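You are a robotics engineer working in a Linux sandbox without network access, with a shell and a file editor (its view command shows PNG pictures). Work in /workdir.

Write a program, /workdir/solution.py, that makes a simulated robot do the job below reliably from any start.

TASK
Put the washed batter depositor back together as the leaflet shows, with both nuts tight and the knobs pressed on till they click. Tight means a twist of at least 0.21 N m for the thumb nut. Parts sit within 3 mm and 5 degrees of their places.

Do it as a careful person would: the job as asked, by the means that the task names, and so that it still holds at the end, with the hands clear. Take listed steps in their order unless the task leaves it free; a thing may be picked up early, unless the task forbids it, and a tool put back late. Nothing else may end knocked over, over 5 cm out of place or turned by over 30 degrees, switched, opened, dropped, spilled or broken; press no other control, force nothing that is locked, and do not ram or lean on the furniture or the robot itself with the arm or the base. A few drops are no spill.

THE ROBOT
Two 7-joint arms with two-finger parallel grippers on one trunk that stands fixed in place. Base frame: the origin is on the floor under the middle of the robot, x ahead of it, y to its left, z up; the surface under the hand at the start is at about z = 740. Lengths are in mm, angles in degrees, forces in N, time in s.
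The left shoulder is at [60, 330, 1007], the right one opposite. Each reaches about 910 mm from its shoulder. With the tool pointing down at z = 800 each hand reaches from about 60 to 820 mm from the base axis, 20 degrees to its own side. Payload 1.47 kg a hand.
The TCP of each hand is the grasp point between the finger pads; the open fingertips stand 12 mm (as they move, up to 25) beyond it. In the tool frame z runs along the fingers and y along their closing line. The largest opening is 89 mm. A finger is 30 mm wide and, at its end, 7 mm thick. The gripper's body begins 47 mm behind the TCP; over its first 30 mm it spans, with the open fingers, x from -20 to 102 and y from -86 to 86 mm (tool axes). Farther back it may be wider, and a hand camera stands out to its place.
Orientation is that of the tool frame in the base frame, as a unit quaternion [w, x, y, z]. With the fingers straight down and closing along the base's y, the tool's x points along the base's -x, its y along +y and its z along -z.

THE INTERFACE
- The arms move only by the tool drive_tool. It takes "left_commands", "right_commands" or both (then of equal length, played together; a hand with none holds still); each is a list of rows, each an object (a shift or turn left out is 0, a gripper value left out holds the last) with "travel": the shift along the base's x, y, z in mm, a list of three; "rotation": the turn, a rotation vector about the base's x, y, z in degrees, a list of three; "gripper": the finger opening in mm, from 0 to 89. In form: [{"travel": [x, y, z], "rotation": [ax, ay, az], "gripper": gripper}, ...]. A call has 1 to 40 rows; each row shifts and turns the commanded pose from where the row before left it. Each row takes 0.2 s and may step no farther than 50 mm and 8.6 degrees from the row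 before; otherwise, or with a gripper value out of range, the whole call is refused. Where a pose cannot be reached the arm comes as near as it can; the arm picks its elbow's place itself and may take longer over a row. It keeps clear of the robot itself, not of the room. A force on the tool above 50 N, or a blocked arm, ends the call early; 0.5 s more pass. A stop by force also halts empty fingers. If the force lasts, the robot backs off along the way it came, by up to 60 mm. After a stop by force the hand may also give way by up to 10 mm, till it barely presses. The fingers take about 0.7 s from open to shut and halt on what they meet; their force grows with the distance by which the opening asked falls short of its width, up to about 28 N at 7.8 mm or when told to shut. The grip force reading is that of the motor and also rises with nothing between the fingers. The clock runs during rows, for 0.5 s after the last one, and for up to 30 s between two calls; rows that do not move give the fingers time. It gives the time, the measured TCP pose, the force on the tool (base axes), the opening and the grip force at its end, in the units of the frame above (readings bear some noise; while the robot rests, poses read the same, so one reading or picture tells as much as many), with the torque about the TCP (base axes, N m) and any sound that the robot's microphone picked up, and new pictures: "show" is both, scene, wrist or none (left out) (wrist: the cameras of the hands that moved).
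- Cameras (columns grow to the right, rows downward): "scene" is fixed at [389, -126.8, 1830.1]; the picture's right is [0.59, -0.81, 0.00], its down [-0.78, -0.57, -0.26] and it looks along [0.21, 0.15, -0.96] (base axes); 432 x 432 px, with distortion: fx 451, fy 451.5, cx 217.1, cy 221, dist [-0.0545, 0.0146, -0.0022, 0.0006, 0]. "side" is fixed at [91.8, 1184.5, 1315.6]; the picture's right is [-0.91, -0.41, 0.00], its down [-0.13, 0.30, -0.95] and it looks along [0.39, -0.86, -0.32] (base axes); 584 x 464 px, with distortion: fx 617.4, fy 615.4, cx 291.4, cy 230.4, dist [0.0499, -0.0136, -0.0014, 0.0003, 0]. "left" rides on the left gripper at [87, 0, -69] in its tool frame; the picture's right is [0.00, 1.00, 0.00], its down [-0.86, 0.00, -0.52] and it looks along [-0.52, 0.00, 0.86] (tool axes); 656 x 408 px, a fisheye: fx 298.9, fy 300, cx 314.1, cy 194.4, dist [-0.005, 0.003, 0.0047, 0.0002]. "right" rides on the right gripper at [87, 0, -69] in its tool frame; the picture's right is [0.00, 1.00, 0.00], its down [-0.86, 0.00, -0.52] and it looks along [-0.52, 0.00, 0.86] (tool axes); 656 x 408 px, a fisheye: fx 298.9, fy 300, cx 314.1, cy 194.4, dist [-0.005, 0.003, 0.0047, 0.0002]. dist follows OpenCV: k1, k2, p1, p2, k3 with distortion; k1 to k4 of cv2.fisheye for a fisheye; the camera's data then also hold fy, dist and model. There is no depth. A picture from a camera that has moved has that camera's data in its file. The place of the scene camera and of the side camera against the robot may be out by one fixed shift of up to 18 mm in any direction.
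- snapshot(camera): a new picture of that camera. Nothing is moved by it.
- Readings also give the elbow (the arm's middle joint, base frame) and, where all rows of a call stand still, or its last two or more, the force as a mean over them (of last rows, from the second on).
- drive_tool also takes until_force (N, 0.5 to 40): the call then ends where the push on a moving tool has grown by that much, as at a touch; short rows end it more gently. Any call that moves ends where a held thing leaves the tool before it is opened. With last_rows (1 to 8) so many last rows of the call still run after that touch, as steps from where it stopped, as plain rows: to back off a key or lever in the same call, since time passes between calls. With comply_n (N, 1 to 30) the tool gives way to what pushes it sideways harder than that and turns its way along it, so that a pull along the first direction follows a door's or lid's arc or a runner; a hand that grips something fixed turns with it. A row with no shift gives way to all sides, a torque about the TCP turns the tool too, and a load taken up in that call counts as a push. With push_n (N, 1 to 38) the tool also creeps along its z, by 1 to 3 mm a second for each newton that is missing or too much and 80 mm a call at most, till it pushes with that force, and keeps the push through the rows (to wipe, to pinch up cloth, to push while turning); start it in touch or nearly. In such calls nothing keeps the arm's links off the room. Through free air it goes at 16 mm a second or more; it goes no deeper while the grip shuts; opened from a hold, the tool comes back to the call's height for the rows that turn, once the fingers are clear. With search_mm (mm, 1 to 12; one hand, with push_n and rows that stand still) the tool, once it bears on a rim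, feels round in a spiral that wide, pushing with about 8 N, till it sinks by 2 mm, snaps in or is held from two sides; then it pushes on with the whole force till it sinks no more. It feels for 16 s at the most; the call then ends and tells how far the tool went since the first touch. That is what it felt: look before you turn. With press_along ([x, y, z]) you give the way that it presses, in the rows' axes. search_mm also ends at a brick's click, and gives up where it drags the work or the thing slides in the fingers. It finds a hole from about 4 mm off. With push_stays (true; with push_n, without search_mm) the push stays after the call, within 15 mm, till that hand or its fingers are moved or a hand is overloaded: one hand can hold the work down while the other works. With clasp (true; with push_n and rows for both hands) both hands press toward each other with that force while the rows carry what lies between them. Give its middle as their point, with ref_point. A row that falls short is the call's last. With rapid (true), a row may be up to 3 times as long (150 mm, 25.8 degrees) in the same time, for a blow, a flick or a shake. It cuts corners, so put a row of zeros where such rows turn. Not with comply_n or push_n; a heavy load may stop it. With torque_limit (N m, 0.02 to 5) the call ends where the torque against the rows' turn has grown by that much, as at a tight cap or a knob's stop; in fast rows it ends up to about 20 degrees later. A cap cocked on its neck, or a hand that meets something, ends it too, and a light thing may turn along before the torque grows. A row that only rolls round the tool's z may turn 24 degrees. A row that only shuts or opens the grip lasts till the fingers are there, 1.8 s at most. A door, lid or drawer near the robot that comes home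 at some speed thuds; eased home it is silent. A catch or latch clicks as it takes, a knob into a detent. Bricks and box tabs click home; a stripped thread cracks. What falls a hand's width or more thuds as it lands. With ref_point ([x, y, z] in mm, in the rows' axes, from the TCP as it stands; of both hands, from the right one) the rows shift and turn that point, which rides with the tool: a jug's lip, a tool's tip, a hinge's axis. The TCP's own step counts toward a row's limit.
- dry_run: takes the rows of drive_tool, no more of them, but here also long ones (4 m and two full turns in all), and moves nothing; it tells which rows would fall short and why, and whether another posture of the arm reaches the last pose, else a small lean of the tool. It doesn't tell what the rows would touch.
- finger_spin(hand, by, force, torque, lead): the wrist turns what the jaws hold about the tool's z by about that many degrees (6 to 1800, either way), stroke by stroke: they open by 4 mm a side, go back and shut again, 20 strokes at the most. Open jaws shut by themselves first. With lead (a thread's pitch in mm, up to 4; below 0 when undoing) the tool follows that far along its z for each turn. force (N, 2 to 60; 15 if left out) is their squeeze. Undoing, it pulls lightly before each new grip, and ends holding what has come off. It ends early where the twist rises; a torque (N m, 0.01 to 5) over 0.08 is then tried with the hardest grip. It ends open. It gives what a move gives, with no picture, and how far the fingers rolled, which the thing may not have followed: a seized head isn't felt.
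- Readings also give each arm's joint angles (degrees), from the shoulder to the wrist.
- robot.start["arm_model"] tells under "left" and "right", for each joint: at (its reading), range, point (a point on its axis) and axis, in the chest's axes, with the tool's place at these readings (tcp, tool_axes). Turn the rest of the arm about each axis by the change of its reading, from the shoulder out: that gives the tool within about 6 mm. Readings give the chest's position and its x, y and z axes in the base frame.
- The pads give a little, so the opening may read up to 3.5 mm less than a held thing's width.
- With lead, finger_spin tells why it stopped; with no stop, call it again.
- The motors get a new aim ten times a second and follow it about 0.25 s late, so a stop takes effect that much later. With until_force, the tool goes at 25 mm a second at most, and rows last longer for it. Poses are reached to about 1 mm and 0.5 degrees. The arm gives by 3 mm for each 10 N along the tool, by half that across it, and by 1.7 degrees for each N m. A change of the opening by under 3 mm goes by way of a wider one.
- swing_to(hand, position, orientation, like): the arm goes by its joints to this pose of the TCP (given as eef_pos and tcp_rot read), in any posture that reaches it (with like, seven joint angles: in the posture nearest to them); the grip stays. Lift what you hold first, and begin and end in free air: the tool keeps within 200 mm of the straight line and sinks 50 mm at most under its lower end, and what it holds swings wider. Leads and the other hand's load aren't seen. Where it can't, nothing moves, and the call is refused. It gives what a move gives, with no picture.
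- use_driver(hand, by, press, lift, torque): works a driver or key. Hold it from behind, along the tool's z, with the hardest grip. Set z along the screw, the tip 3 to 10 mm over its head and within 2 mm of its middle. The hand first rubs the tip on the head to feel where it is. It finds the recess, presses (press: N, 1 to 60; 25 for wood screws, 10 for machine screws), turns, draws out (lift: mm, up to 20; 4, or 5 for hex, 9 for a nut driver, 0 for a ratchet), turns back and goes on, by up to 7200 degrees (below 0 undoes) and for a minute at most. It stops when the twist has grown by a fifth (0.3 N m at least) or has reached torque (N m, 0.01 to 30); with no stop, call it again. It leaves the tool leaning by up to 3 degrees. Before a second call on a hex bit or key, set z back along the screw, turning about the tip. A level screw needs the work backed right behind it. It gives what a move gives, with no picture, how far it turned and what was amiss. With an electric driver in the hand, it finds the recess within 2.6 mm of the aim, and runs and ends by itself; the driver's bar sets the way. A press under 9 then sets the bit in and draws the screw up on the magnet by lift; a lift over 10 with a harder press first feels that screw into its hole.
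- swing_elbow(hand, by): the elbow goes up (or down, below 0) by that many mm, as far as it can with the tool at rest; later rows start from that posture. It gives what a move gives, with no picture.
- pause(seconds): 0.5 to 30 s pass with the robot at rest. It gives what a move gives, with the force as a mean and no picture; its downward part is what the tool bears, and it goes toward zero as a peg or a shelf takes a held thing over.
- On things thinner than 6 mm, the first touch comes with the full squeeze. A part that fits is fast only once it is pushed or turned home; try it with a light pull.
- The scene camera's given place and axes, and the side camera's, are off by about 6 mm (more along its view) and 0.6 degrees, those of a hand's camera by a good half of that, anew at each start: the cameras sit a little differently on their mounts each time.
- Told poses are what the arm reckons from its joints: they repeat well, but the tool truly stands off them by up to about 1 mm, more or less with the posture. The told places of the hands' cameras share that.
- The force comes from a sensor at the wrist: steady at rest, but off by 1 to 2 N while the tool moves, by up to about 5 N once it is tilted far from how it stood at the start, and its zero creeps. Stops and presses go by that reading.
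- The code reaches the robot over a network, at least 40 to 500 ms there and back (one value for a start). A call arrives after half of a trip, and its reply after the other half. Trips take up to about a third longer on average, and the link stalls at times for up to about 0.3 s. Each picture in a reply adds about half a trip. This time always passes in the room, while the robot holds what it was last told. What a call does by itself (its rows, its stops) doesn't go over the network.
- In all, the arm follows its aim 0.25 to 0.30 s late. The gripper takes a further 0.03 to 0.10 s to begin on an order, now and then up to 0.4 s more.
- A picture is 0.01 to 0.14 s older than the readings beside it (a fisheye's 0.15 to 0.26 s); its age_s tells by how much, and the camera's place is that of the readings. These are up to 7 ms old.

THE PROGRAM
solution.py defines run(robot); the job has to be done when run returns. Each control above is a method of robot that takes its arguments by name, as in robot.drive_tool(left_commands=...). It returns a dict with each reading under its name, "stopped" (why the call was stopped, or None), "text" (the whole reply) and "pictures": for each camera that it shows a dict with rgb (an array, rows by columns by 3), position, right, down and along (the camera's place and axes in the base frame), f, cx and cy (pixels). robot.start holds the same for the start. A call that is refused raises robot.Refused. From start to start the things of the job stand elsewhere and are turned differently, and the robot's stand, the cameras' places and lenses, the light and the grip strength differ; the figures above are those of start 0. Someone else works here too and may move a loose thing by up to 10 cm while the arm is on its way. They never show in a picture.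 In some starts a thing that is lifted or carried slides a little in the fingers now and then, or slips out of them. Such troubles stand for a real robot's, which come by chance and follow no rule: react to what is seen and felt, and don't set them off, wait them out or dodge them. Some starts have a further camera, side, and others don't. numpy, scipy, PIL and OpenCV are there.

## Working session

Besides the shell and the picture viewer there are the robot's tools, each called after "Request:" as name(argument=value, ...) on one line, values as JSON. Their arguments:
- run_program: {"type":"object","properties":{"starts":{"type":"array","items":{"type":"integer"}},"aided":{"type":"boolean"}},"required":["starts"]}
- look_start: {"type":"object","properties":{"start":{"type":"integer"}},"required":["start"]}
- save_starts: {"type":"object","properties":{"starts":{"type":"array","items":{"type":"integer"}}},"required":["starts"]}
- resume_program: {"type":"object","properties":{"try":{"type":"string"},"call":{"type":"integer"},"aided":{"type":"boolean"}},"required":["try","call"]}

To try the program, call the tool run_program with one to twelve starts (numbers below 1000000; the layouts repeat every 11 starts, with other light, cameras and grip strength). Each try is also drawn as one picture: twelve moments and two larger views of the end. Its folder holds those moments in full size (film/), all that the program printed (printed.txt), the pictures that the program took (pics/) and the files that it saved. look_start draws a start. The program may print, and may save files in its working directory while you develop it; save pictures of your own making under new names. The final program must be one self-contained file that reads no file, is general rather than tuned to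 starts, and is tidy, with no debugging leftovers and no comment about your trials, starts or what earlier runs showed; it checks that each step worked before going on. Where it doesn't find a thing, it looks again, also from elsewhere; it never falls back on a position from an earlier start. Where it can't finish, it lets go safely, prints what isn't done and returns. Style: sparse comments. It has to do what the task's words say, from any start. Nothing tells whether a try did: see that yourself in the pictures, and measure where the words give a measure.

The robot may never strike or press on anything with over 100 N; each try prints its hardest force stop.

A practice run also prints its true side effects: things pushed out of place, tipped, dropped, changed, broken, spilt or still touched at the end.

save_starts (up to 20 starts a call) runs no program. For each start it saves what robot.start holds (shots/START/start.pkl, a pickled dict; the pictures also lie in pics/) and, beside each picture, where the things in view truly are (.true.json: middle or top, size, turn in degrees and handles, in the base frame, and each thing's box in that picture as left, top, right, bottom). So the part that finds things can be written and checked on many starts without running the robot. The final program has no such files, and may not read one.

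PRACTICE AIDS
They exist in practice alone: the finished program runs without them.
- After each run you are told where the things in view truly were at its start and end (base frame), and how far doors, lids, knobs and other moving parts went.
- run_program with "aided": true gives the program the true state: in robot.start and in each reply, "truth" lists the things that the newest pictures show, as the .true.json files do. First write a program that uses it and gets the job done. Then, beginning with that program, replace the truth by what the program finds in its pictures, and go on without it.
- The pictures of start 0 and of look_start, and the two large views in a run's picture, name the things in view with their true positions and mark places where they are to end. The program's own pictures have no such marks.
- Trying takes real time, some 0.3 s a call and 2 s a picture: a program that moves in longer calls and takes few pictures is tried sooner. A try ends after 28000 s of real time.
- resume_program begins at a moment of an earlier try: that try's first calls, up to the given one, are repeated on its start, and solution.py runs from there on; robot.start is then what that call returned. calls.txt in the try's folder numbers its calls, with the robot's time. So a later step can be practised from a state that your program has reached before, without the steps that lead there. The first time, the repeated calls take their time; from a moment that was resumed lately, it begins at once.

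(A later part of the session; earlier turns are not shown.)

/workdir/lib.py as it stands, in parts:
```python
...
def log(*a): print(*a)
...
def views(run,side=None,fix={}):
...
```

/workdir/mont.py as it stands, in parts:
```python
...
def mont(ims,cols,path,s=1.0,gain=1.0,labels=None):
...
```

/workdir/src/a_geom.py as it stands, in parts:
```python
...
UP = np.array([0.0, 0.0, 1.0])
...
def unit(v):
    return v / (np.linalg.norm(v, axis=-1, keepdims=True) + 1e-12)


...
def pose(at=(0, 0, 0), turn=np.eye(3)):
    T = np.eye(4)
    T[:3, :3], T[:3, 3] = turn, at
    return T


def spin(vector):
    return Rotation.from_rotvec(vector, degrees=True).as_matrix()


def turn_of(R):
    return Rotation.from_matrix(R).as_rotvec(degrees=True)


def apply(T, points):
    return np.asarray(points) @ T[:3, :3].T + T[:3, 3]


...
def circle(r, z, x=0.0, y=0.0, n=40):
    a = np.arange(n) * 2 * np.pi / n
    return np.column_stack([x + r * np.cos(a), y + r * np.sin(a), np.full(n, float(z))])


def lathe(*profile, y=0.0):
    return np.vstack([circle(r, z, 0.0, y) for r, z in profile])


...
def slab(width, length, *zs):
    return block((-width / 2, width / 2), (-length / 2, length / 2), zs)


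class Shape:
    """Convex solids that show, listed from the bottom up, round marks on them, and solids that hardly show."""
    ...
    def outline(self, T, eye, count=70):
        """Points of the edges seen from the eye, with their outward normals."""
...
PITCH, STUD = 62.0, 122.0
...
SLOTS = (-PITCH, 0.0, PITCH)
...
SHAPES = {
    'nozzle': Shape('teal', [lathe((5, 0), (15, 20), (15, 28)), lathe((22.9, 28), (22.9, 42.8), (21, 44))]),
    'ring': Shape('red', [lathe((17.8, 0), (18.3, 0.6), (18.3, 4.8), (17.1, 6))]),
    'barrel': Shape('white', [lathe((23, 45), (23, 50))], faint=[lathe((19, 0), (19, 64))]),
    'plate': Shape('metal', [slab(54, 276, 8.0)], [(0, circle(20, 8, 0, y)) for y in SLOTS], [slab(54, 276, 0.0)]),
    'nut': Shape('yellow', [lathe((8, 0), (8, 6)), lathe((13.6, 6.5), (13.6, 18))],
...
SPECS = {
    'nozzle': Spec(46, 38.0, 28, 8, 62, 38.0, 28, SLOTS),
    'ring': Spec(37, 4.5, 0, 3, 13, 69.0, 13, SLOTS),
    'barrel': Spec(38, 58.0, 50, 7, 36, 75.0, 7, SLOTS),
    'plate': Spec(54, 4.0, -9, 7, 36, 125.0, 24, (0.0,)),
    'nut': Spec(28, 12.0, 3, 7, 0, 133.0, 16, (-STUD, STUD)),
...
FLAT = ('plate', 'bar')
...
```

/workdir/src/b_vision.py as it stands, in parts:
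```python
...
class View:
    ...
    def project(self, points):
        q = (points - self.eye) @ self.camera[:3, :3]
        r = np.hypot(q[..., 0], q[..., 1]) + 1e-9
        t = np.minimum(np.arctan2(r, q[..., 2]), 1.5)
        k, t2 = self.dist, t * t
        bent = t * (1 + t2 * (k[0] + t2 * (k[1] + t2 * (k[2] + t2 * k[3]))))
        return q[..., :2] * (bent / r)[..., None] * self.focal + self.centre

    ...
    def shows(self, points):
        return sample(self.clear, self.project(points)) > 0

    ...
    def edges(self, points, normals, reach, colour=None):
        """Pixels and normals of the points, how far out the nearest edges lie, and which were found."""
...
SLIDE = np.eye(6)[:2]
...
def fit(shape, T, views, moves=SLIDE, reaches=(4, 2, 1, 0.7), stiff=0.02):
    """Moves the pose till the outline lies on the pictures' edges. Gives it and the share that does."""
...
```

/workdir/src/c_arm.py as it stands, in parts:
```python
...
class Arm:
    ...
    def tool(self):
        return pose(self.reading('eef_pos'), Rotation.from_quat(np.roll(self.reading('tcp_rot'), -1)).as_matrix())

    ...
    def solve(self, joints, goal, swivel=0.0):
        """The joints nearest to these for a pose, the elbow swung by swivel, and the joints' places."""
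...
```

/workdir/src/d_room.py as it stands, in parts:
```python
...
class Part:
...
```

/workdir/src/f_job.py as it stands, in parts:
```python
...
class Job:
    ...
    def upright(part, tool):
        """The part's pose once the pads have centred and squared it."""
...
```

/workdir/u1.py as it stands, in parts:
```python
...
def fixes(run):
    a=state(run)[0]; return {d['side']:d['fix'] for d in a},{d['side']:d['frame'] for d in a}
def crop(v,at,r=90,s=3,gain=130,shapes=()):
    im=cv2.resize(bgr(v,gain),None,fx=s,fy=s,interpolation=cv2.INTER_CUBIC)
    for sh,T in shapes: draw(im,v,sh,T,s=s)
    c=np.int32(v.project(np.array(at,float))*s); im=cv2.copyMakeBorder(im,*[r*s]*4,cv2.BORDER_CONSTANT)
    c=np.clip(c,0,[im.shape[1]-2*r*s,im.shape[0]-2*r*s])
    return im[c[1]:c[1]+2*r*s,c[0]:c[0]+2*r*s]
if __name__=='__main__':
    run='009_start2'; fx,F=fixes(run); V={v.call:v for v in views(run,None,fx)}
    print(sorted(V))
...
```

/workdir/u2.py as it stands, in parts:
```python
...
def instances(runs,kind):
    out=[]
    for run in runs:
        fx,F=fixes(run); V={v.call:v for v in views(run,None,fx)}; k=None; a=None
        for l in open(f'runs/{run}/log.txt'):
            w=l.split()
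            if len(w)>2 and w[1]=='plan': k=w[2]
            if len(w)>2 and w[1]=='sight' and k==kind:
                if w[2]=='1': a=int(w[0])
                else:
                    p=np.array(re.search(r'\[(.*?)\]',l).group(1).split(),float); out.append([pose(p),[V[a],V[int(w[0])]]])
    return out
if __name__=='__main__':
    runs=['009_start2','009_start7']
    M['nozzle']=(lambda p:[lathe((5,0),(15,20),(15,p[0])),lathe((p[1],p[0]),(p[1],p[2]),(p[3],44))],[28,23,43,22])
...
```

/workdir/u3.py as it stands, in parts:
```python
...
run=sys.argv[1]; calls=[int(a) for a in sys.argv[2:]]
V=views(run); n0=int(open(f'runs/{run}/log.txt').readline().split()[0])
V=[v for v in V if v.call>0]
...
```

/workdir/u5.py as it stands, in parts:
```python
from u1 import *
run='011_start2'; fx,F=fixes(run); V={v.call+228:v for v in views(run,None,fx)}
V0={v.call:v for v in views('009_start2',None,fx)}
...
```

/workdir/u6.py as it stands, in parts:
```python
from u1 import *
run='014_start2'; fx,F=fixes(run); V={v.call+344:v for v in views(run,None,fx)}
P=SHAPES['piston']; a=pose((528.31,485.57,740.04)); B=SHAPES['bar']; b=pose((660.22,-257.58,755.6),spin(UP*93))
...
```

View /workdir/runs/015_start2/film.png

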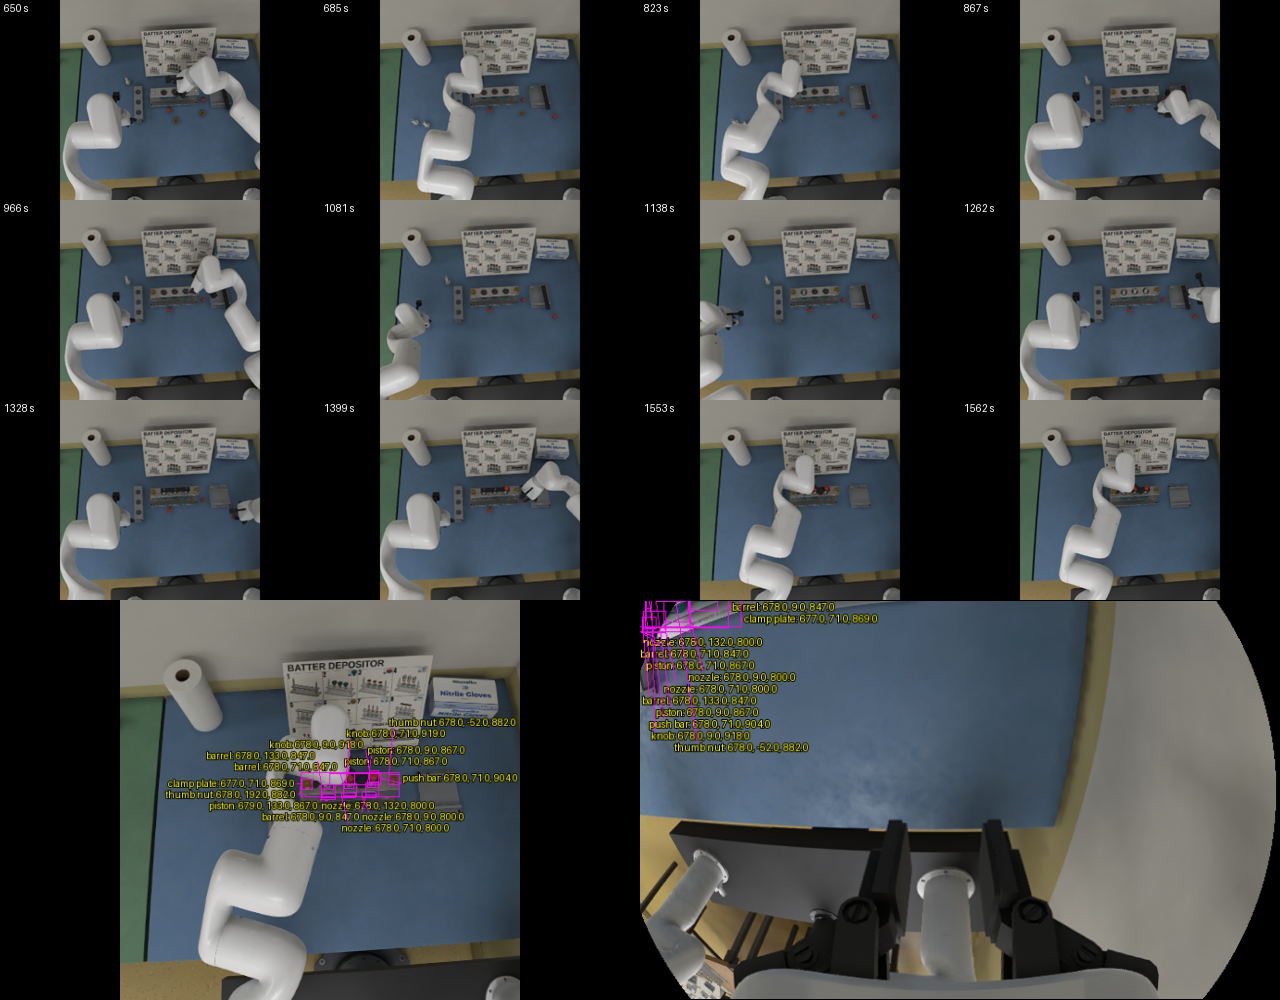

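```bash
cd /workdir && cat > u7.py <<'E'
from u1 import *
import re
def vec(l,i=0): return np.array(re.findall(r'\[(.*?)\]',l)[i].split(),float)
def episodes(run):
    """kind, T, views (first, second, grip, above, check), seat"""
    fx,F=fixes(run); L=open(f'runs/{run}/log.txt').read().split('\n'); n0=int(L[0].split()[0])
    V={v.call+n0:v for v in views(run,None,fx)}; out=[]; e=None
    for l in L:
        w=l.split()
        if len(w)<3 or not w[0].isdigit(): continue
        n=int(w[0])
        if w[1]=='plan':
            rest=l.split(']')[2].split()
            kind=w[2]; slot=None if rest[1]=='None' else float(rest[1]); psi=vec(l,1)[0]
        if w[1]=='sight' and w[2]=='1': e=dict(kind=kind,first=V[n],run=run)
        if w[1]=='sight' and w[2]=='2': e.update(second=V[n],T=pose(vec(l),spin(UP*(psi+90)) if kind in FLAT else np.eye(3)),slot=slot)
        if w[1]=='grip' and e and 'T' in e:
            e['grip']=V[n]; e['H']=np.linalg.inv(V[n].tool)@Job.upright(Part(kind,e['T']),V[n].tool)
        if w[1]=='in' and e and 'grip' in e and V[n] is not e['grip']: e['above']=V[n]
        if w[1]=='check' and e and 'above' in e:
            e['check']=V[n]; e['seat']=None if slot is None else F[V[n].side]@pose((0,slot,SPECS[kind].seat)); out.append(e); e=None
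    return out
def inhand(shape,view,H,reaches=(4,2,1,.5),stiff=1.):
    R=view.tool[:3,:3]
    moves=np.array([np.r_[R[:,0],0,0,0],np.r_[R[:,2],0,0,0],np.r_[0,0,0,R[:,1]],np.r_[R[:,1],0,0,0]*.3])
    T,m=fit(shape,view.tool@H,[view],moves,reaches,stiff); return np.linalg.inv(view.tool)@T,m
def diff(A,B):
    return np.r_[(A-B)[:3,3],turn_of(A[:3,:3]@B[:3,:3].T)[1]]
def report(E,kind,shape,pic=True):
    ims=[]
    for e in E:
        if e['kind']!=kind: continue
        T,m0=fit(shape,e['T'],[e['first'],e['second']],SLIDE,(3,1.5,.7)); T2,m1=fit(shape,T,[e['first'],e['second']],np.eye(6)[:3],(1.5,.7))
        A,ma=inhand(shape,e['grip'],e['H']); B,mb=inhand(shape,e['above'],A)
        s='%s sight'%e['run'],(T-e['T'])[:2,3],round(m0,2),(T2-T)[:3,3],'grip',diff(A,e['H']),round(ma,2),'above',diff(B,A),round(mb,2)
        print(*s)
        r=52 if kind in('nut','knob') else 105 if kind in FLAT+('piston',) else 70
        for v,P in((e['second'],T),(e['grip'],e['grip'].tool@A),(e['above'],e['above'].tool@B)): ims.append(crop(v,apply(P,shape.middle),r,210//r,150,[(shape,P)]))
    if pic: mont(ims[:9],3,'v/a.png')
RUNS=['009_start2','009_start7','011_start2','014_start2','015_start2']
if __name__=='__main__':
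    E=sum([episodes(r) for r in RUNS[:2]],[])
    report(E,'nozzle',SHAPES['nozzle']); 
    report(E,'nozzle',Shape(None,[circle(22.8,43.3)],[(0,circle(19.9,43.6))]))
    report(E,'ring',SHAPES['ring'],False)
    report(E,'ring',Shape(None,SHAPES['ring'].solids,[(0,circle(7.2,6))]),False)
E
python3 u7.py
```

```text
009_start2 sight [ 0.01 -0.75] 0.71 [ 0.02  0.46 -1.11] grip [ 0.72 -0.04  0.8   0.35] 0.86 above [ 0.62  0.03 -0.35  0.63] 0.6
009_start2 sight [-0.32  0.38] 0.63 [ 0.74 -0.86  2.58] grip [ 1.45  0.08 -1.62 -0.66] 0.79 above [-0.13 -0.19 -0.06 -0.33] 0.55
009_start2 sight [-0.    0.16] 0.33 [-1.31 -0.79  2.33] grip [-0.03 -0.11 -1.34 -1.7 ] 0.56 above [ 2.49  0.07 -0.86  2.63] 0.65
009_start7 sight [ 1.02 -0.25] 0.6 [-0.67  0.12 -1.38] grip [1.31 0.06 0.65 0.42] 0.71 above [ 0.9  -0.16 -1.94 -0.43] 0.64
009_start7 sight [ 0.04 -1.09] 0.53 [ 0.13  0.84 -1.79] grip [1.4  0.05 0.39 0.95] 0.72 above [ 0.32 -0.12 -0.94 -0.36] 0.7
009_start7 sight [ 0.04 -0.09] 0.56 [0.91 0.11 2.02] grip [ 0.96  0.12 -1.66 -1.1 ] 0.82 above [-1.48 -0.08  2.78  1.06] 0.68
009_start2 sight [-0.61 -1.14] 0.46 [ 0.19  0.91 -1.93] grip [-0.71 -0.14  2.55  0.07] 0.7 above [-0.9   0.04  0.67 -0.45] 0.68
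009_start2 sight [-0.36 -0.32] 0.47 [ 0.81 -0.4   2.97] grip [ 1.45 -0.19 -1.64 -0.6 ] 0.58 above [ 0.79  0.33 -0.36  0.38] 0.72
009_start2 sight [-0.7  -0.37] 0.39 [ 1.21  0.36 -2.51] grip [ 0.57 -0.12  1.57  1.21] 0.68 above [-1.61  0.01  0.56 -1.33] 0.46
009_start7 sight [1.56 0.32] 0.39 [-1.11 -0.02 -2.11] grip [ 0.07 -0.03  2.08  0.33] 0.53 above [-1.73  0.09  0.84 -1.2 ] 0.53
009_start7 sight [-0.71 -1.06] 0.42 [ 0.09  0.75 -1.77] grip [ 0.84 -0.12  0.96  0.68] 0.49 above [-0.27 -0.09 -1.59 -1.55] 0.61
009_start7 sight [0.63 0.72] 0.51 [ 0.51 -0.12  1.4 ] grip [ 0.96  0.07 -1.45 -0.83] 0.49 above [ 0.43  0.01 -0.42  0.13] 0.73
009_start2 sight [-0.04 -0.23] 0.94 [-0.29 -0.35  0.8 ] grip [-0.06  0.09 -1.29 -0.85] 0.93 above [ 0.12 -0.02  0.01 -0.28] 1.0
009_start2 sight [0.05 0.06] 0.95 [ 0.36 -0.03  0.61] grip [ 0.09 -0.18 -0.68 -0.98] 0.82 above [ 0.32  0.06 -0.22 -0.93] 0.99
009_start2 sight [0.38 0.09] 0.95 [ 0.26 -0.04  0.33] grip [ 0.37  0.07 -1.73 -0.34] 0.99 above [ 0.17  0.03 -0.23 -0.38] 0.99
009_start7 sight [-0.02 -0.43] 0.96 [ 0.    0.01 -0.02] grip [ 0.93  0.12 -0.82 -0.1 ] 0.59 above [-0.12 -0.04  0.03 -0.99] 1.0
009_start7 sight [-0.21 -0.2 ] 0.99 [-0.09 -0.08  0.17] grip [ 0.89  0.13 -0.73 -0.83] 0.93 above [ 0.08  0.01  0.04 -0.44] 1.0
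009_start7 sight [ 0.26 -0.03] 0.98 [ 0.1  -0.01  0.16] grip [ 0.57 -0.03 -0.28 -1.1 ] 0.87 above [ 0.19 -0.09 -0.02 -0.94] 0.96
009_start2 sight [-0.11 -0.21] 0.73 [-0.4  -0.53  1.17] grip [ 0.24  0.08 -1.66 -0.99] 0.73 above [ 0.28 -0.02 -0.16  0.02] 0.74
009_start2 sight [-0.11  0.23] 0.7 [ 0.91 -0.16  1.47] grip [-3.72 -0.05  1.01  5.  ] 0.75 above [ 5.09 -0.05 -2.92 -5.39] 0.7
009_start2 sight [0.28 0.21] 0.7 [ 0.78 -0.19  0.97] grip [ 0.66  0.1  -2.27 -0.64] 0.79 above [ 0.29  0.03 -0.26  0.02] 0.78
009_start7 sight [-0.09 -0.29] 0.74 [ 0.05 -0.67  0.88] grip [ 1.39 -0.01 -1.43 -0.6 ] 0.78 above [ 0.29  0.09 -0.27  0.01] 0.8
009_start7 sight [-0.29 -0.11] 0.78 [-0.27 -0.24  0.5 ] grip [ 1.5   0.13 -1.33 -0.6 ] 0.75 above [ 0.16 -0.03 -0.07 -0.29] 0.77
009_start7 sight [0.2  0.06] 0.74 [ 0.52 -0.06  0.84] grip [ 1.61 -0.03 -1.39 -0.61] 0.73 above [ 0.   -0.07  0.17 -0.59] 0.8
```

View /workdir/v/a.png

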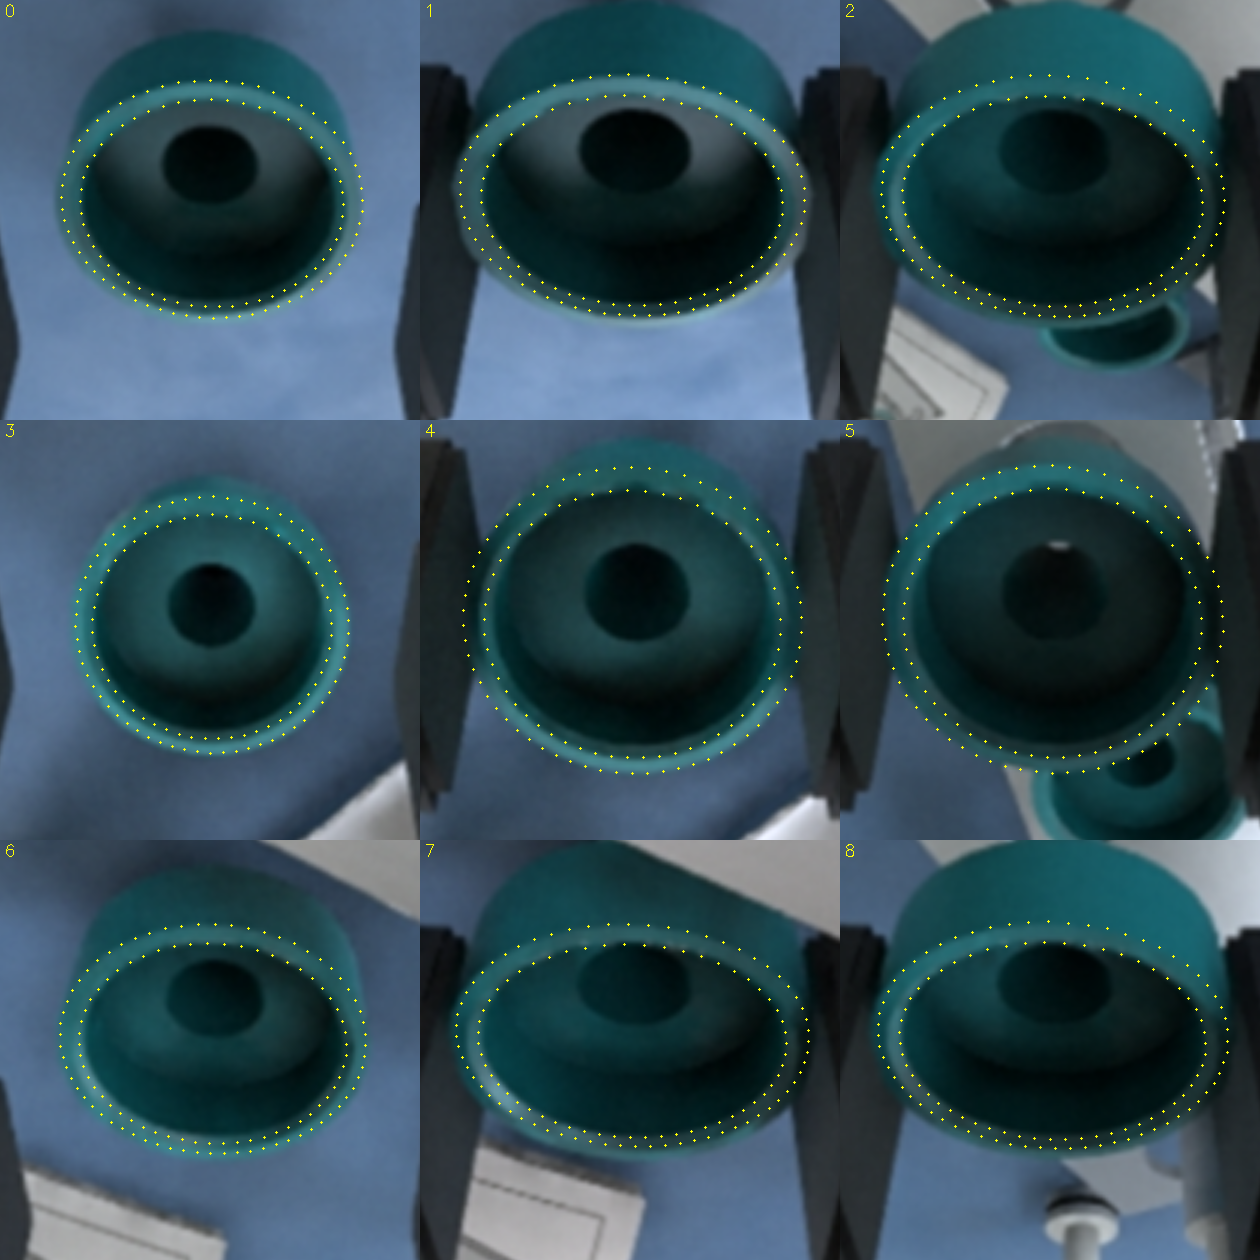

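```bash
cd /workdir && cat > u8.py <<'E'
from u7 import *
from scipy.spatial import cKDTree
def shapefit(f,inst,p,reaches=(4,3,2,1.5)):
    p=np.array(p,float)
    for reach in reaches:
        sh=f(p); obs=[]
        for j,I in enumerate(inst):
            I[0],m=fit(sh,I[0],I[1],reaches=(1.5,.7))
            for v in I[1]:
                P,N=sh.outline(I[0],v.eye,100); uv,n,off,ok=v.edges(P,N,reach,sh.colour); ok&=v.shows(P)
                obs.append((j,v,(uv+off[:,None]*n)[ok]))
        def res(p,d=np.zeros(3)):
            sh=f(p); out=[]
            for j,v,q in obs:
                P,N=sh.outline(pose(d)@inst[j][0],v.eye,500); uv=v.project(P); n=unit(v.project(P+.1*N)-uv); i=cKDTree(uv).query(q)[1]
                out.append(((uv[i]-q)*n[i]).sum(1))
            return np.concatenate(out)
        e=res(p); A=[(res(p+d)-e)/.2 for d in np.eye(len(p))*.2]; own=np.concatenate([np.full(len(q),j) for j,v,q in obs])
        for d in np.eye(3)[:2]*.2:
            g=(res(p,d)-e)/.2; A+=[g*(own==j) for j in range(len(inst))]
        A=np.array(A).T; x=np.zeros(A.shape[1])
        for _ in range(10):
            w=1/(1+((e+A@x)/.6)**2); x=-np.linalg.solve((A.T*w)@A+np.eye(len(x))*2,(A.T*w)@e)
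        p+=x[:len(p)]
    print(len(inst),p,'mad',np.median(abs(e+A@x)).round(2),'in',np.mean(abs(e+A@x)<1).round(2)); return p
def insts(E,kind): return [[e['T'].copy(),[e['first'],e['second']]] for e in E if e['kind']==kind]
if __name__=='__main__':
    E=sum([episodes(r) for r in RUNS[:2]],[])
    f=lambda p:Shape(None,[lathe((p[0],p[1]),(p[0],p[2]),(p[3],44))],[(0,circle(p[4],p[5])),(0,circle(p[6],p[7]))])
    p=shapefit(f,insts(E,'nozzle'),[23,28,43,22.5,19.7,43,9.6,31]); report(E,'nozzle',f(p))
E
python3 u8.py
```

```text
6 [23.2  27.78 43.51 20.84 19.57 41.63  7.77 30.43] mad 0.19 in 0.92
009_start2 sight [-0.03 -0.33] 0.91 [-0.   -0.04  0.06] grip [ 0.15  0.01 -0.02 -0.42] 0.89 above [ 0.17  0.   -0.07  0.35] 0.92
009_start2 sight [ 0.07 -0.02] 0.9 [-0.01  0.02 -0.07] grip [ 0.34 -0.05  0.08 -0.11] 0.9 above [ 0.05 -0.04 -0.06  0.05] 0.92
009_start2 sight [-0.06 -0.07] 0.93 [-0.16 -0.08  0.25] grip [ 0.15 -0.08 -0.33  0.28] 0.77 above [ 1.    0.1  -0.57  0.66] 0.9
009_start7 sight [ 0.6  -0.13] 0.84 [-0.17  0.01 -0.27] grip [0.86 0.02 0.04 0.03] 0.77 above [ 0.6   0.04 -0.24  0.65] 0.9
009_start7 sight [-0.14 -0.58] 0.82 [ 0.02  0.1  -0.14] grip [ 0.65  0.08 -0.28  0.03] 0.82 above [ 0.59 -0.03 -0.11  0.8 ] 0.88
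009_start7 sight [-0.04  0.09] 0.92 [ 0.07 -0.    0.12] grip [-0.46  0.05 -0.2  -0.88] 0.9 above [ 0.14  0.01 -0.03  0.45] 0.92
```

View /workdir/v/a.png

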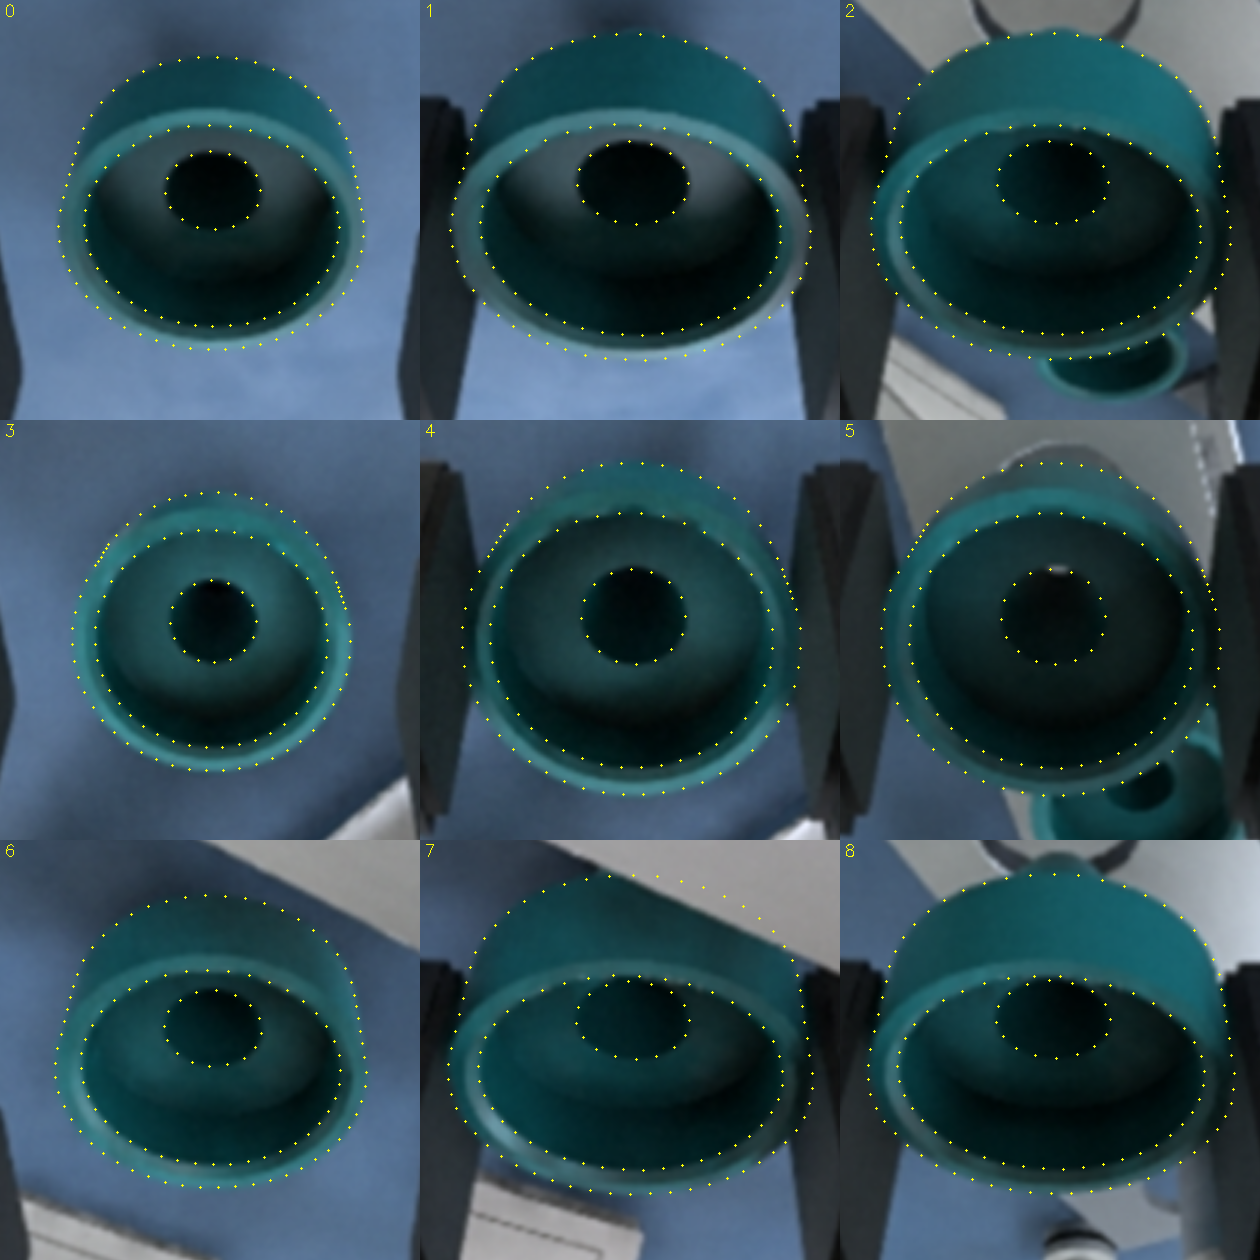

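```bash
cd /workdir && cat > u9.py <<'E'
from u8 import *
E=sum([episodes(r) for r in RUNS],[])
pickle.dump([(e['kind'],e['run']) for e in E],open('v/x.pkl','wb'))
f=lambda p:Shape(None,[lathe((p[0]-p[1],0),(p[0],p[1]),(p[0],6-p[2]),(p[0]-p[2],6))],[(0,circle(p[3],p[4]))])
p=shapefit(f,insts(E,'ring'),[18.3,.5,1.2,7.2,5.5]); report(E,'ring',f(p),False)
f=lambda p:Shape(None,[lathe((p[0],p[4]),(p[0],p[1]),(p[2],p[3]))])
p=shapefit(f,insts(E,'knob'),[12,17,8,21,0]); report(E,'knob',f(p),False); report(E,'knob',SHAPES['knob'],False)
f=lambda p:Shape(None,[lathe((p[0],p[1]),(p[0],p[2]))])
p=shapefit(f,insts(E,'barrel'),[23,45,50]); report(E,'barrel',SHAPES['barrel'],False); report(E,'barrel',f(p))
E
python3 u9.py
```

```text
6 [18.38  0.58  0.78  7.78  5.88] mad 0.11 in 0.97
009_start2 sight [-0.05 -0.33] 0.97 [-0.11 -0.14  0.3 ] grip [-0.21  0.01 -0.93 -0.11] 0.99 above [ 0.4   0.01 -0.35  0.27] 0.98
009_start2 sight [0.15 0.01] 0.93 [ 0.26 -0.02  0.44] grip [ 0.51 -0.04 -0.97 -0.31] 0.98 above [ 0.3  -0.03 -0.21  0.24] 0.98
009_start2 sight [0.43 0.01] 0.98 [0.12 0.01 0.14] grip [ 0.22  0.01 -1.49 -0.18] 1.0 above [ 0.02 -0.    0.08 -0.33] 0.99
009_start7 sight [-0.02 -0.5 ] 0.98 [ 0.    0.09 -0.13] grip [ 0.67  0.02 -0.53  0.08] 1.0 above [ 0.09  0.02 -0.05 -0.39] 0.95
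009_start7 sight [-0.34 -0.32] 0.93 [ 0.17  0.14 -0.33] grip [ 0.84  0.06 -0.49 -0.05] 0.99 above [ 0.15 -0.01 -0.06 -0.25] 0.99
009_start7 sight [ 0.38 -0.05] 0.94 [-0.15  0.   -0.27] grip [ 0.93  0.01 -0.51  0.05] 0.96 above [ 0.39 -0.06 -0.27  0.09] 0.94
4 [11.93 17.36  8.   21.    0.52] mad 0.08 in 0.99
015_start2 sight [-0.    0.23] 0.96 [-0.   -0.07 -0.16] grip [ 0.17 -0.01  0.4   0.35] 0.95 above [-0.12  0.08  0.04  0.19] 0.97
015_start2 sight [-0.12  0.16] 0.97 [-0.09  0.14  0.53] grip [ 0.06 -0.05 -0.63  0.28] 0.96 above [-0.1   0.07  0.03  0.04] 0.98
015_start2 sight [0.01 0.02] 1.0 [ 0.02 -0.01  0.48] grip [ 0.23  0.   -0.22 -0.06] 0.94 above [-0.33 -0.01  0.29 -0.  ] 1.0
015_start2 sight [ 0.3  -0.04] 1.0 [-0.16  0.   -0.28] grip [ 1.56  0.05 -1.04  0.4 ] 0.73 above [-0.74 -0.02  0.67  0.13] 0.91
015_start2 sight [ 0.   -0.01] 0.91 [-0.01 -0.61 -1.34] grip [-0.99 -0.01  1.15 -0.34] 0.88 above [ 0.02  0.07 -0.11  0.28] 0.98
015_start2 sight [ 0. -0.] 0.89 [ 0.1  -0.13 -0.48] grip [-1.04 -0.14  0.09 -0.47] 0.76 above [ 0.08  0.15 -0.2   0.24] 0.95
015_start2 sight [0. 0.] 1.0 [-0.05  0.02 -0.72] grip [-0.25 -0.02  0.26  0.03] 0.83 above [-0.43 -0.01  0.34 -0.02] 0.91
015_start2 sight [ 0. -0.] 0.96 [-0.83  0.04 -1.35] grip [-0.6  -0.02  0.68 -0.35] 0.35 above [ 0.21  0.01 -0.22 -0.15] 0.96
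3 [23.22 43.63 50.01] mad 0.33 in 0.83
011_start2 sight [0.01 0.01] 0.56 [-0.18 -0.44  1.15] grip [ 0.05  0.11 -0.98 -0.75] 0.77 above [ 0.23 -0.03 -0.23  0.05] 0.85
011_start2 sight [-0.    0.02] 0.65 [-0.14 -0.48  1.28] grip [-0.18  0.09 -0.97 -1.01] 0.81 above [ 0.44 -0.01 -0.25  0.24] 0.81
011_start2 sight [ 0. -0.] 0.62 [-0.01 -0.42  1.33] grip [-0.42  0.11 -1.21 -1.47] 0.75 above [ 0.16 -0.14 -0.19  0.02] 0.84
011_start2 sight [0.37 0.34] 0.72 [ 0.01  0.03 -0.06] grip [ 0.06  0.04 -0.28  0.71] 0.83 above [ 0.28 -0.06 -0.18  0.15] 0.89
011_start2 sight [0.21 0.52] 0.78 [ 0.01  0.01 -0.04] grip [-0.1  -0.02 -0.27  0.52] 0.87 above [ 0.48 -0.01 -0.3   0.28] 0.84
011_start2 sight [0.17 0.35] 0.77 [-0.01 -0.    0.02] grip [-0.74  0.07 -0.18 -0.25] 0.88 above [ 0.59 -0.15 -0.38  0.34] 0.88
```

View /workdir/v/a.png

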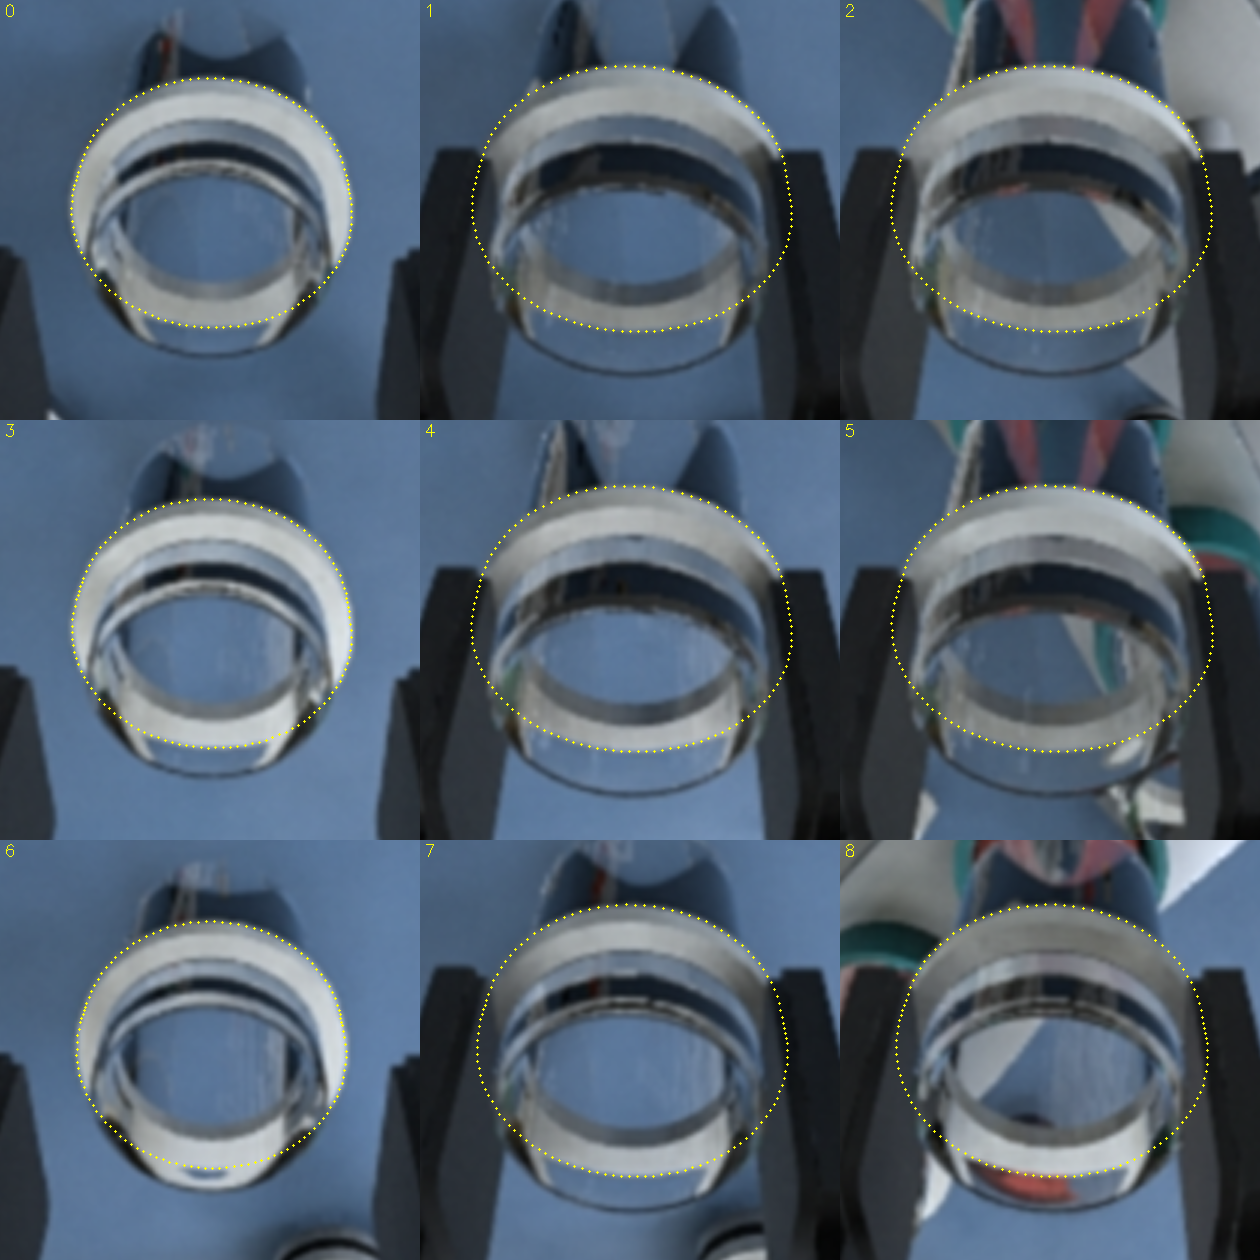

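```bash
cd /workdir && cat > u9.py <<'E'
from u8 import *
E=sum([episodes(r) for r in RUNS[2:]],[])
f=lambda p:Shape(None,[slab(54,276,0.,8.)],[(0,circle(p[0],8,0,y)) for y in SLOTS]+[(0,circle(p[1],8,0,y)) for y in(-STUD,STUD)])
print([e['kind'] for e in E])
f=lambda p:Shape(None,[circle(p[0],p[1]),lathe((p[2],p[6]),(p[2],p[3])),lathe((p[4],p[3]),(p[4],p[5]))])
p=shapefit(f,insts(E,'piston'),[15.5,14,7.5,85,4,104.5,20]); report(E,'piston',SHAPES['piston'],False); report(E,'piston',f(p))
E
python3 u9.py
```

```text
['barrel', 'barrel', 'barrel', 'nut', 'nut', 'piston', 'piston', 'piston', 'bar', 'knob', 'knob', 'knob', 'knob']
3 [ 15.52  16.28   7.47  85.34   3.87 102.8   18.46] mad 0.3 in 0.87
014_start2 sight [-0. -0.] 0.88 [-0.36  0.01 -1.16] grip [-1.25  0.28 -0.03 -0.25] 0.56 above [ 1.42  0.01 -0.51 -0.54] 0.57
014_start2 sight [-0.  0.] 0.87 [-0.    0.13 -0.44] grip [-0.63  0.16 -0.45  0.03] 0.57 above [ 0.81 -0.29 -0.26 -0.32] 0.49
014_start2 sight [-0.   -0.01] 0.88 [-0.01  0.   -0.06] grip [-0.19  0.01 -0.11 -0.36] 0.41 above [ 0.49 -0.03 -0.38  0.36] 0.29
014_start2 sight [ 1.62 -0.21] 0.85 [-0.13 -0.   -0.33] grip [ 1.26  0.27 -0.08 -0.08] 0.51 above [ 1.73  0.02 -1.38  0.04] 0.55
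014_start2 sight [ 0.18 -1.46] 0.85 [ 0.   -0.07  0.15] grip [0.89 0.05 0.52 0.07] 0.76 above [ 1.61 -0.03 -0.66  0.55] 0.71
014_start2 sight [ 1.02 -0.35] 0.79 [-0.26  0.04 -0.99] grip [ 1.33 -0.11  0.45  0.03] 0.57 above [0.26 0.09 0.02 0.11] 0.65
```

View /workdir/v/a.png

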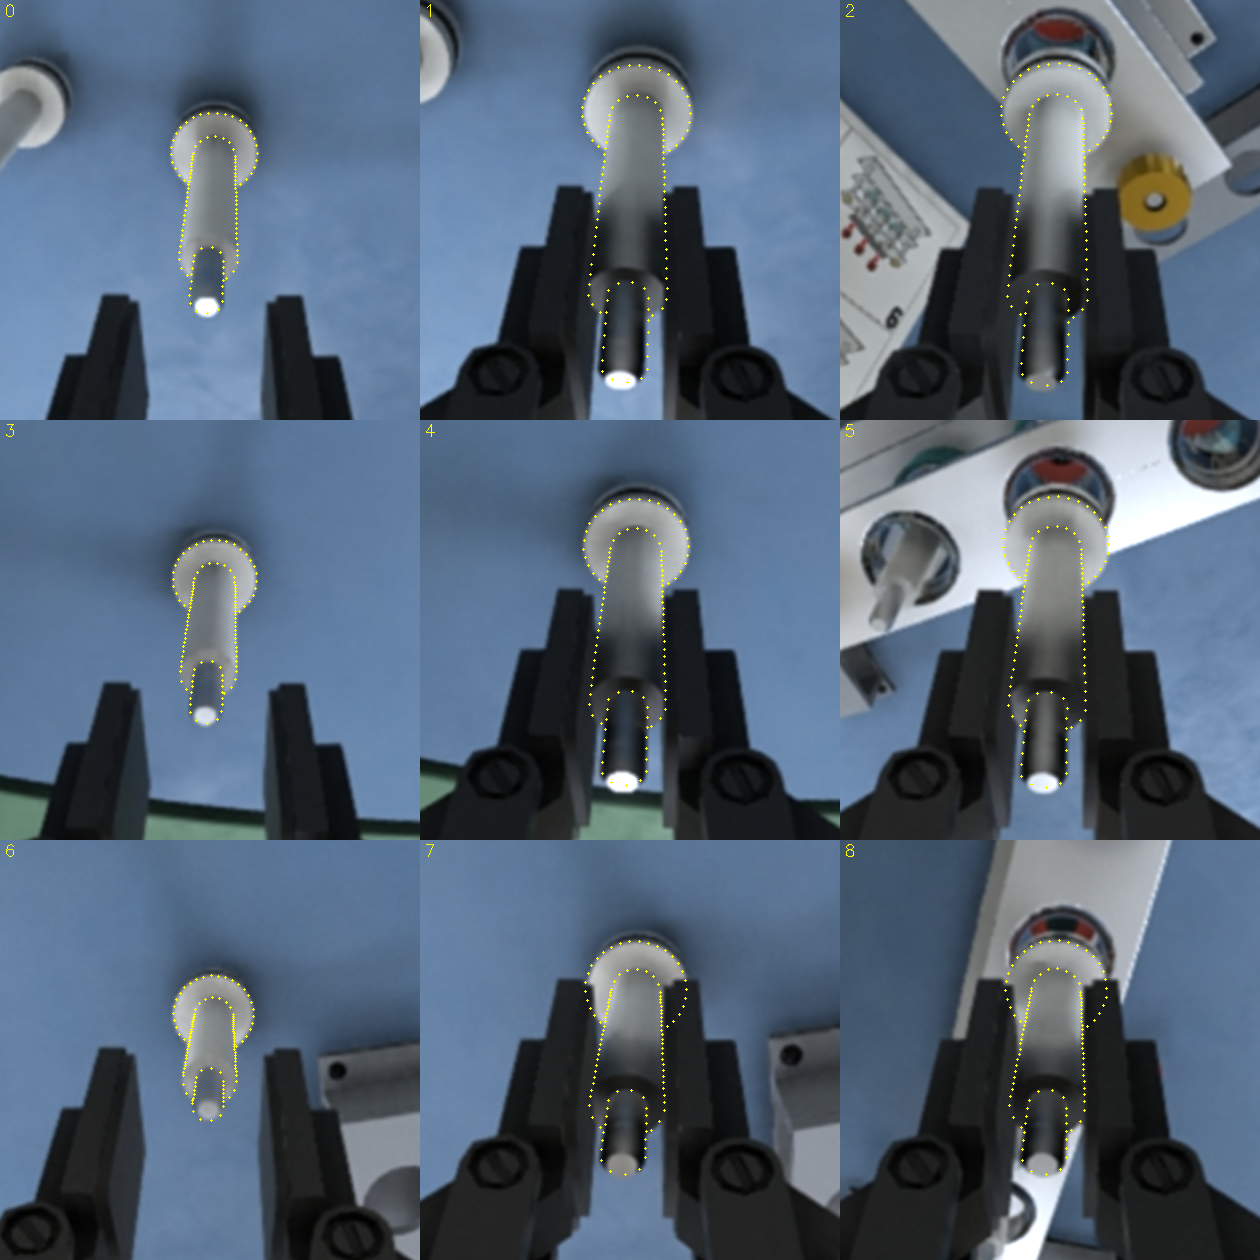

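```bash
cd /workdir && cat > u9.py <<'E'
from u8 import *
E=sum([episodes(r) for r in RUNS[2:]],[])
f=lambda p:Shape(None,[lathe((p[0],p[1]),(p[0],p[2])),lathe((7.5,16),(7.5,85)),lathe((4,85),(4,104.3)),circle(p[3],p[4])])
p=shapefit(f,insts(E,'piston'),[15.5,13,16,3.4,105]); report(E,'piston',f(p),False)
f=lambda p:Shape(None,[lathe((p[0],p[1]),(p[0],p[2])),lathe((7.5,30),(7.5,85)),circle(p[3],p[4])])
p=shapefit(f,insts(E,'piston'),[15.5,13,16,3.4,105]); report(E,'piston',f(p),False)
run='011_start2'; fx,F=fixes(run); V={v.call+228:v for v in views(run,None,fx)}; print(sorted(V)[-14:])
f=lambda p:Shape(None,[slab(54,276,0.,8.)],[(0,circle(p[0],8,0,y)) for y in SLOTS]+[(0,circle(p[1],8,0,y)) for y in(-STUD,STUD)])
T=pose((677,-191.5,755.6),spin(UP*90.06))
p=shapefit(f,[[T,[V[320],V[323]]]],[20,4.5])
e=dict(kind='plate',run=run,first=V[320],second=V[323],grip=V[328],above=V[333],T=T,H=np.linalg.inv(V[328].tool)@Job.upright(Part('plate',T),V[328].tool))
report([e],'plate',f(p))
E
python3 u9.py
```

```text
3 [ 15.39  14.11  16.6    2.56 104.59] mad 0.25 in 0.91
014_start2 sight [ 1.26 -0.2 ] 0.85 [-0.22 -0.   -0.47] grip [ 0.6   0.05 -0.04 -0.17] 0.49 above [ 1.83  0.18 -1.18  0.12] 0.64
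014_start2 sight [ 0.16 -1.09] 0.84 [-0.01  0.11 -0.25] grip [ 0.34 -0.03  0.58  0.28] 0.76 above [ 1.15  0.02 -0.49  0.24] 0.78
014_start2 sight [ 0.76 -0.31] 0.8 [-0.38  0.06 -1.23] grip [ 0.73 -0.15  0.64  0.09] 0.67 above [0.17 0.01 0.1  0.12] 0.7
3 [ 15.35  13.82  16.5    2.53 104.54] mad 0.24 in 0.89
014_start2 sight [ 1.19 -0.15] 0.86 [-0.06  0.   -0.14] grip [1.44 0.3  0.02 0.48] 0.54 above [ 1.01  0.04 -1.28 -0.5 ] 0.71
014_start2 sight [ 0.14 -1.09] 0.84 [ 0.   -0.07  0.16] grip [0.4  0.12 0.29 0.22] 0.71 above [ 1.41 -0.12 -0.63  0.23] 0.72
014_start2 sight [ 0.77 -0.25] 0.77 [-0.06  0.   -0.16] grip [ 0.93 -0.12  0.37  0.08] 0.59 above [0.13 0.27 0.17 0.19] 0.61
[306, 316, 320, 323, 328, 333, 344, 348, 351, 353, 356, 359, 368, 372]
1 [19.65  4.58] mad 0.24 in 0.99
011_start2 sight [ 0.24 -0.11] 0.95 [-0.03 -0.01 -0.46] grip [ 0.44  0.06  0.   -0.35] 0.76 above [ 0.1  -0.06  0.32  0.07] 0.7
```

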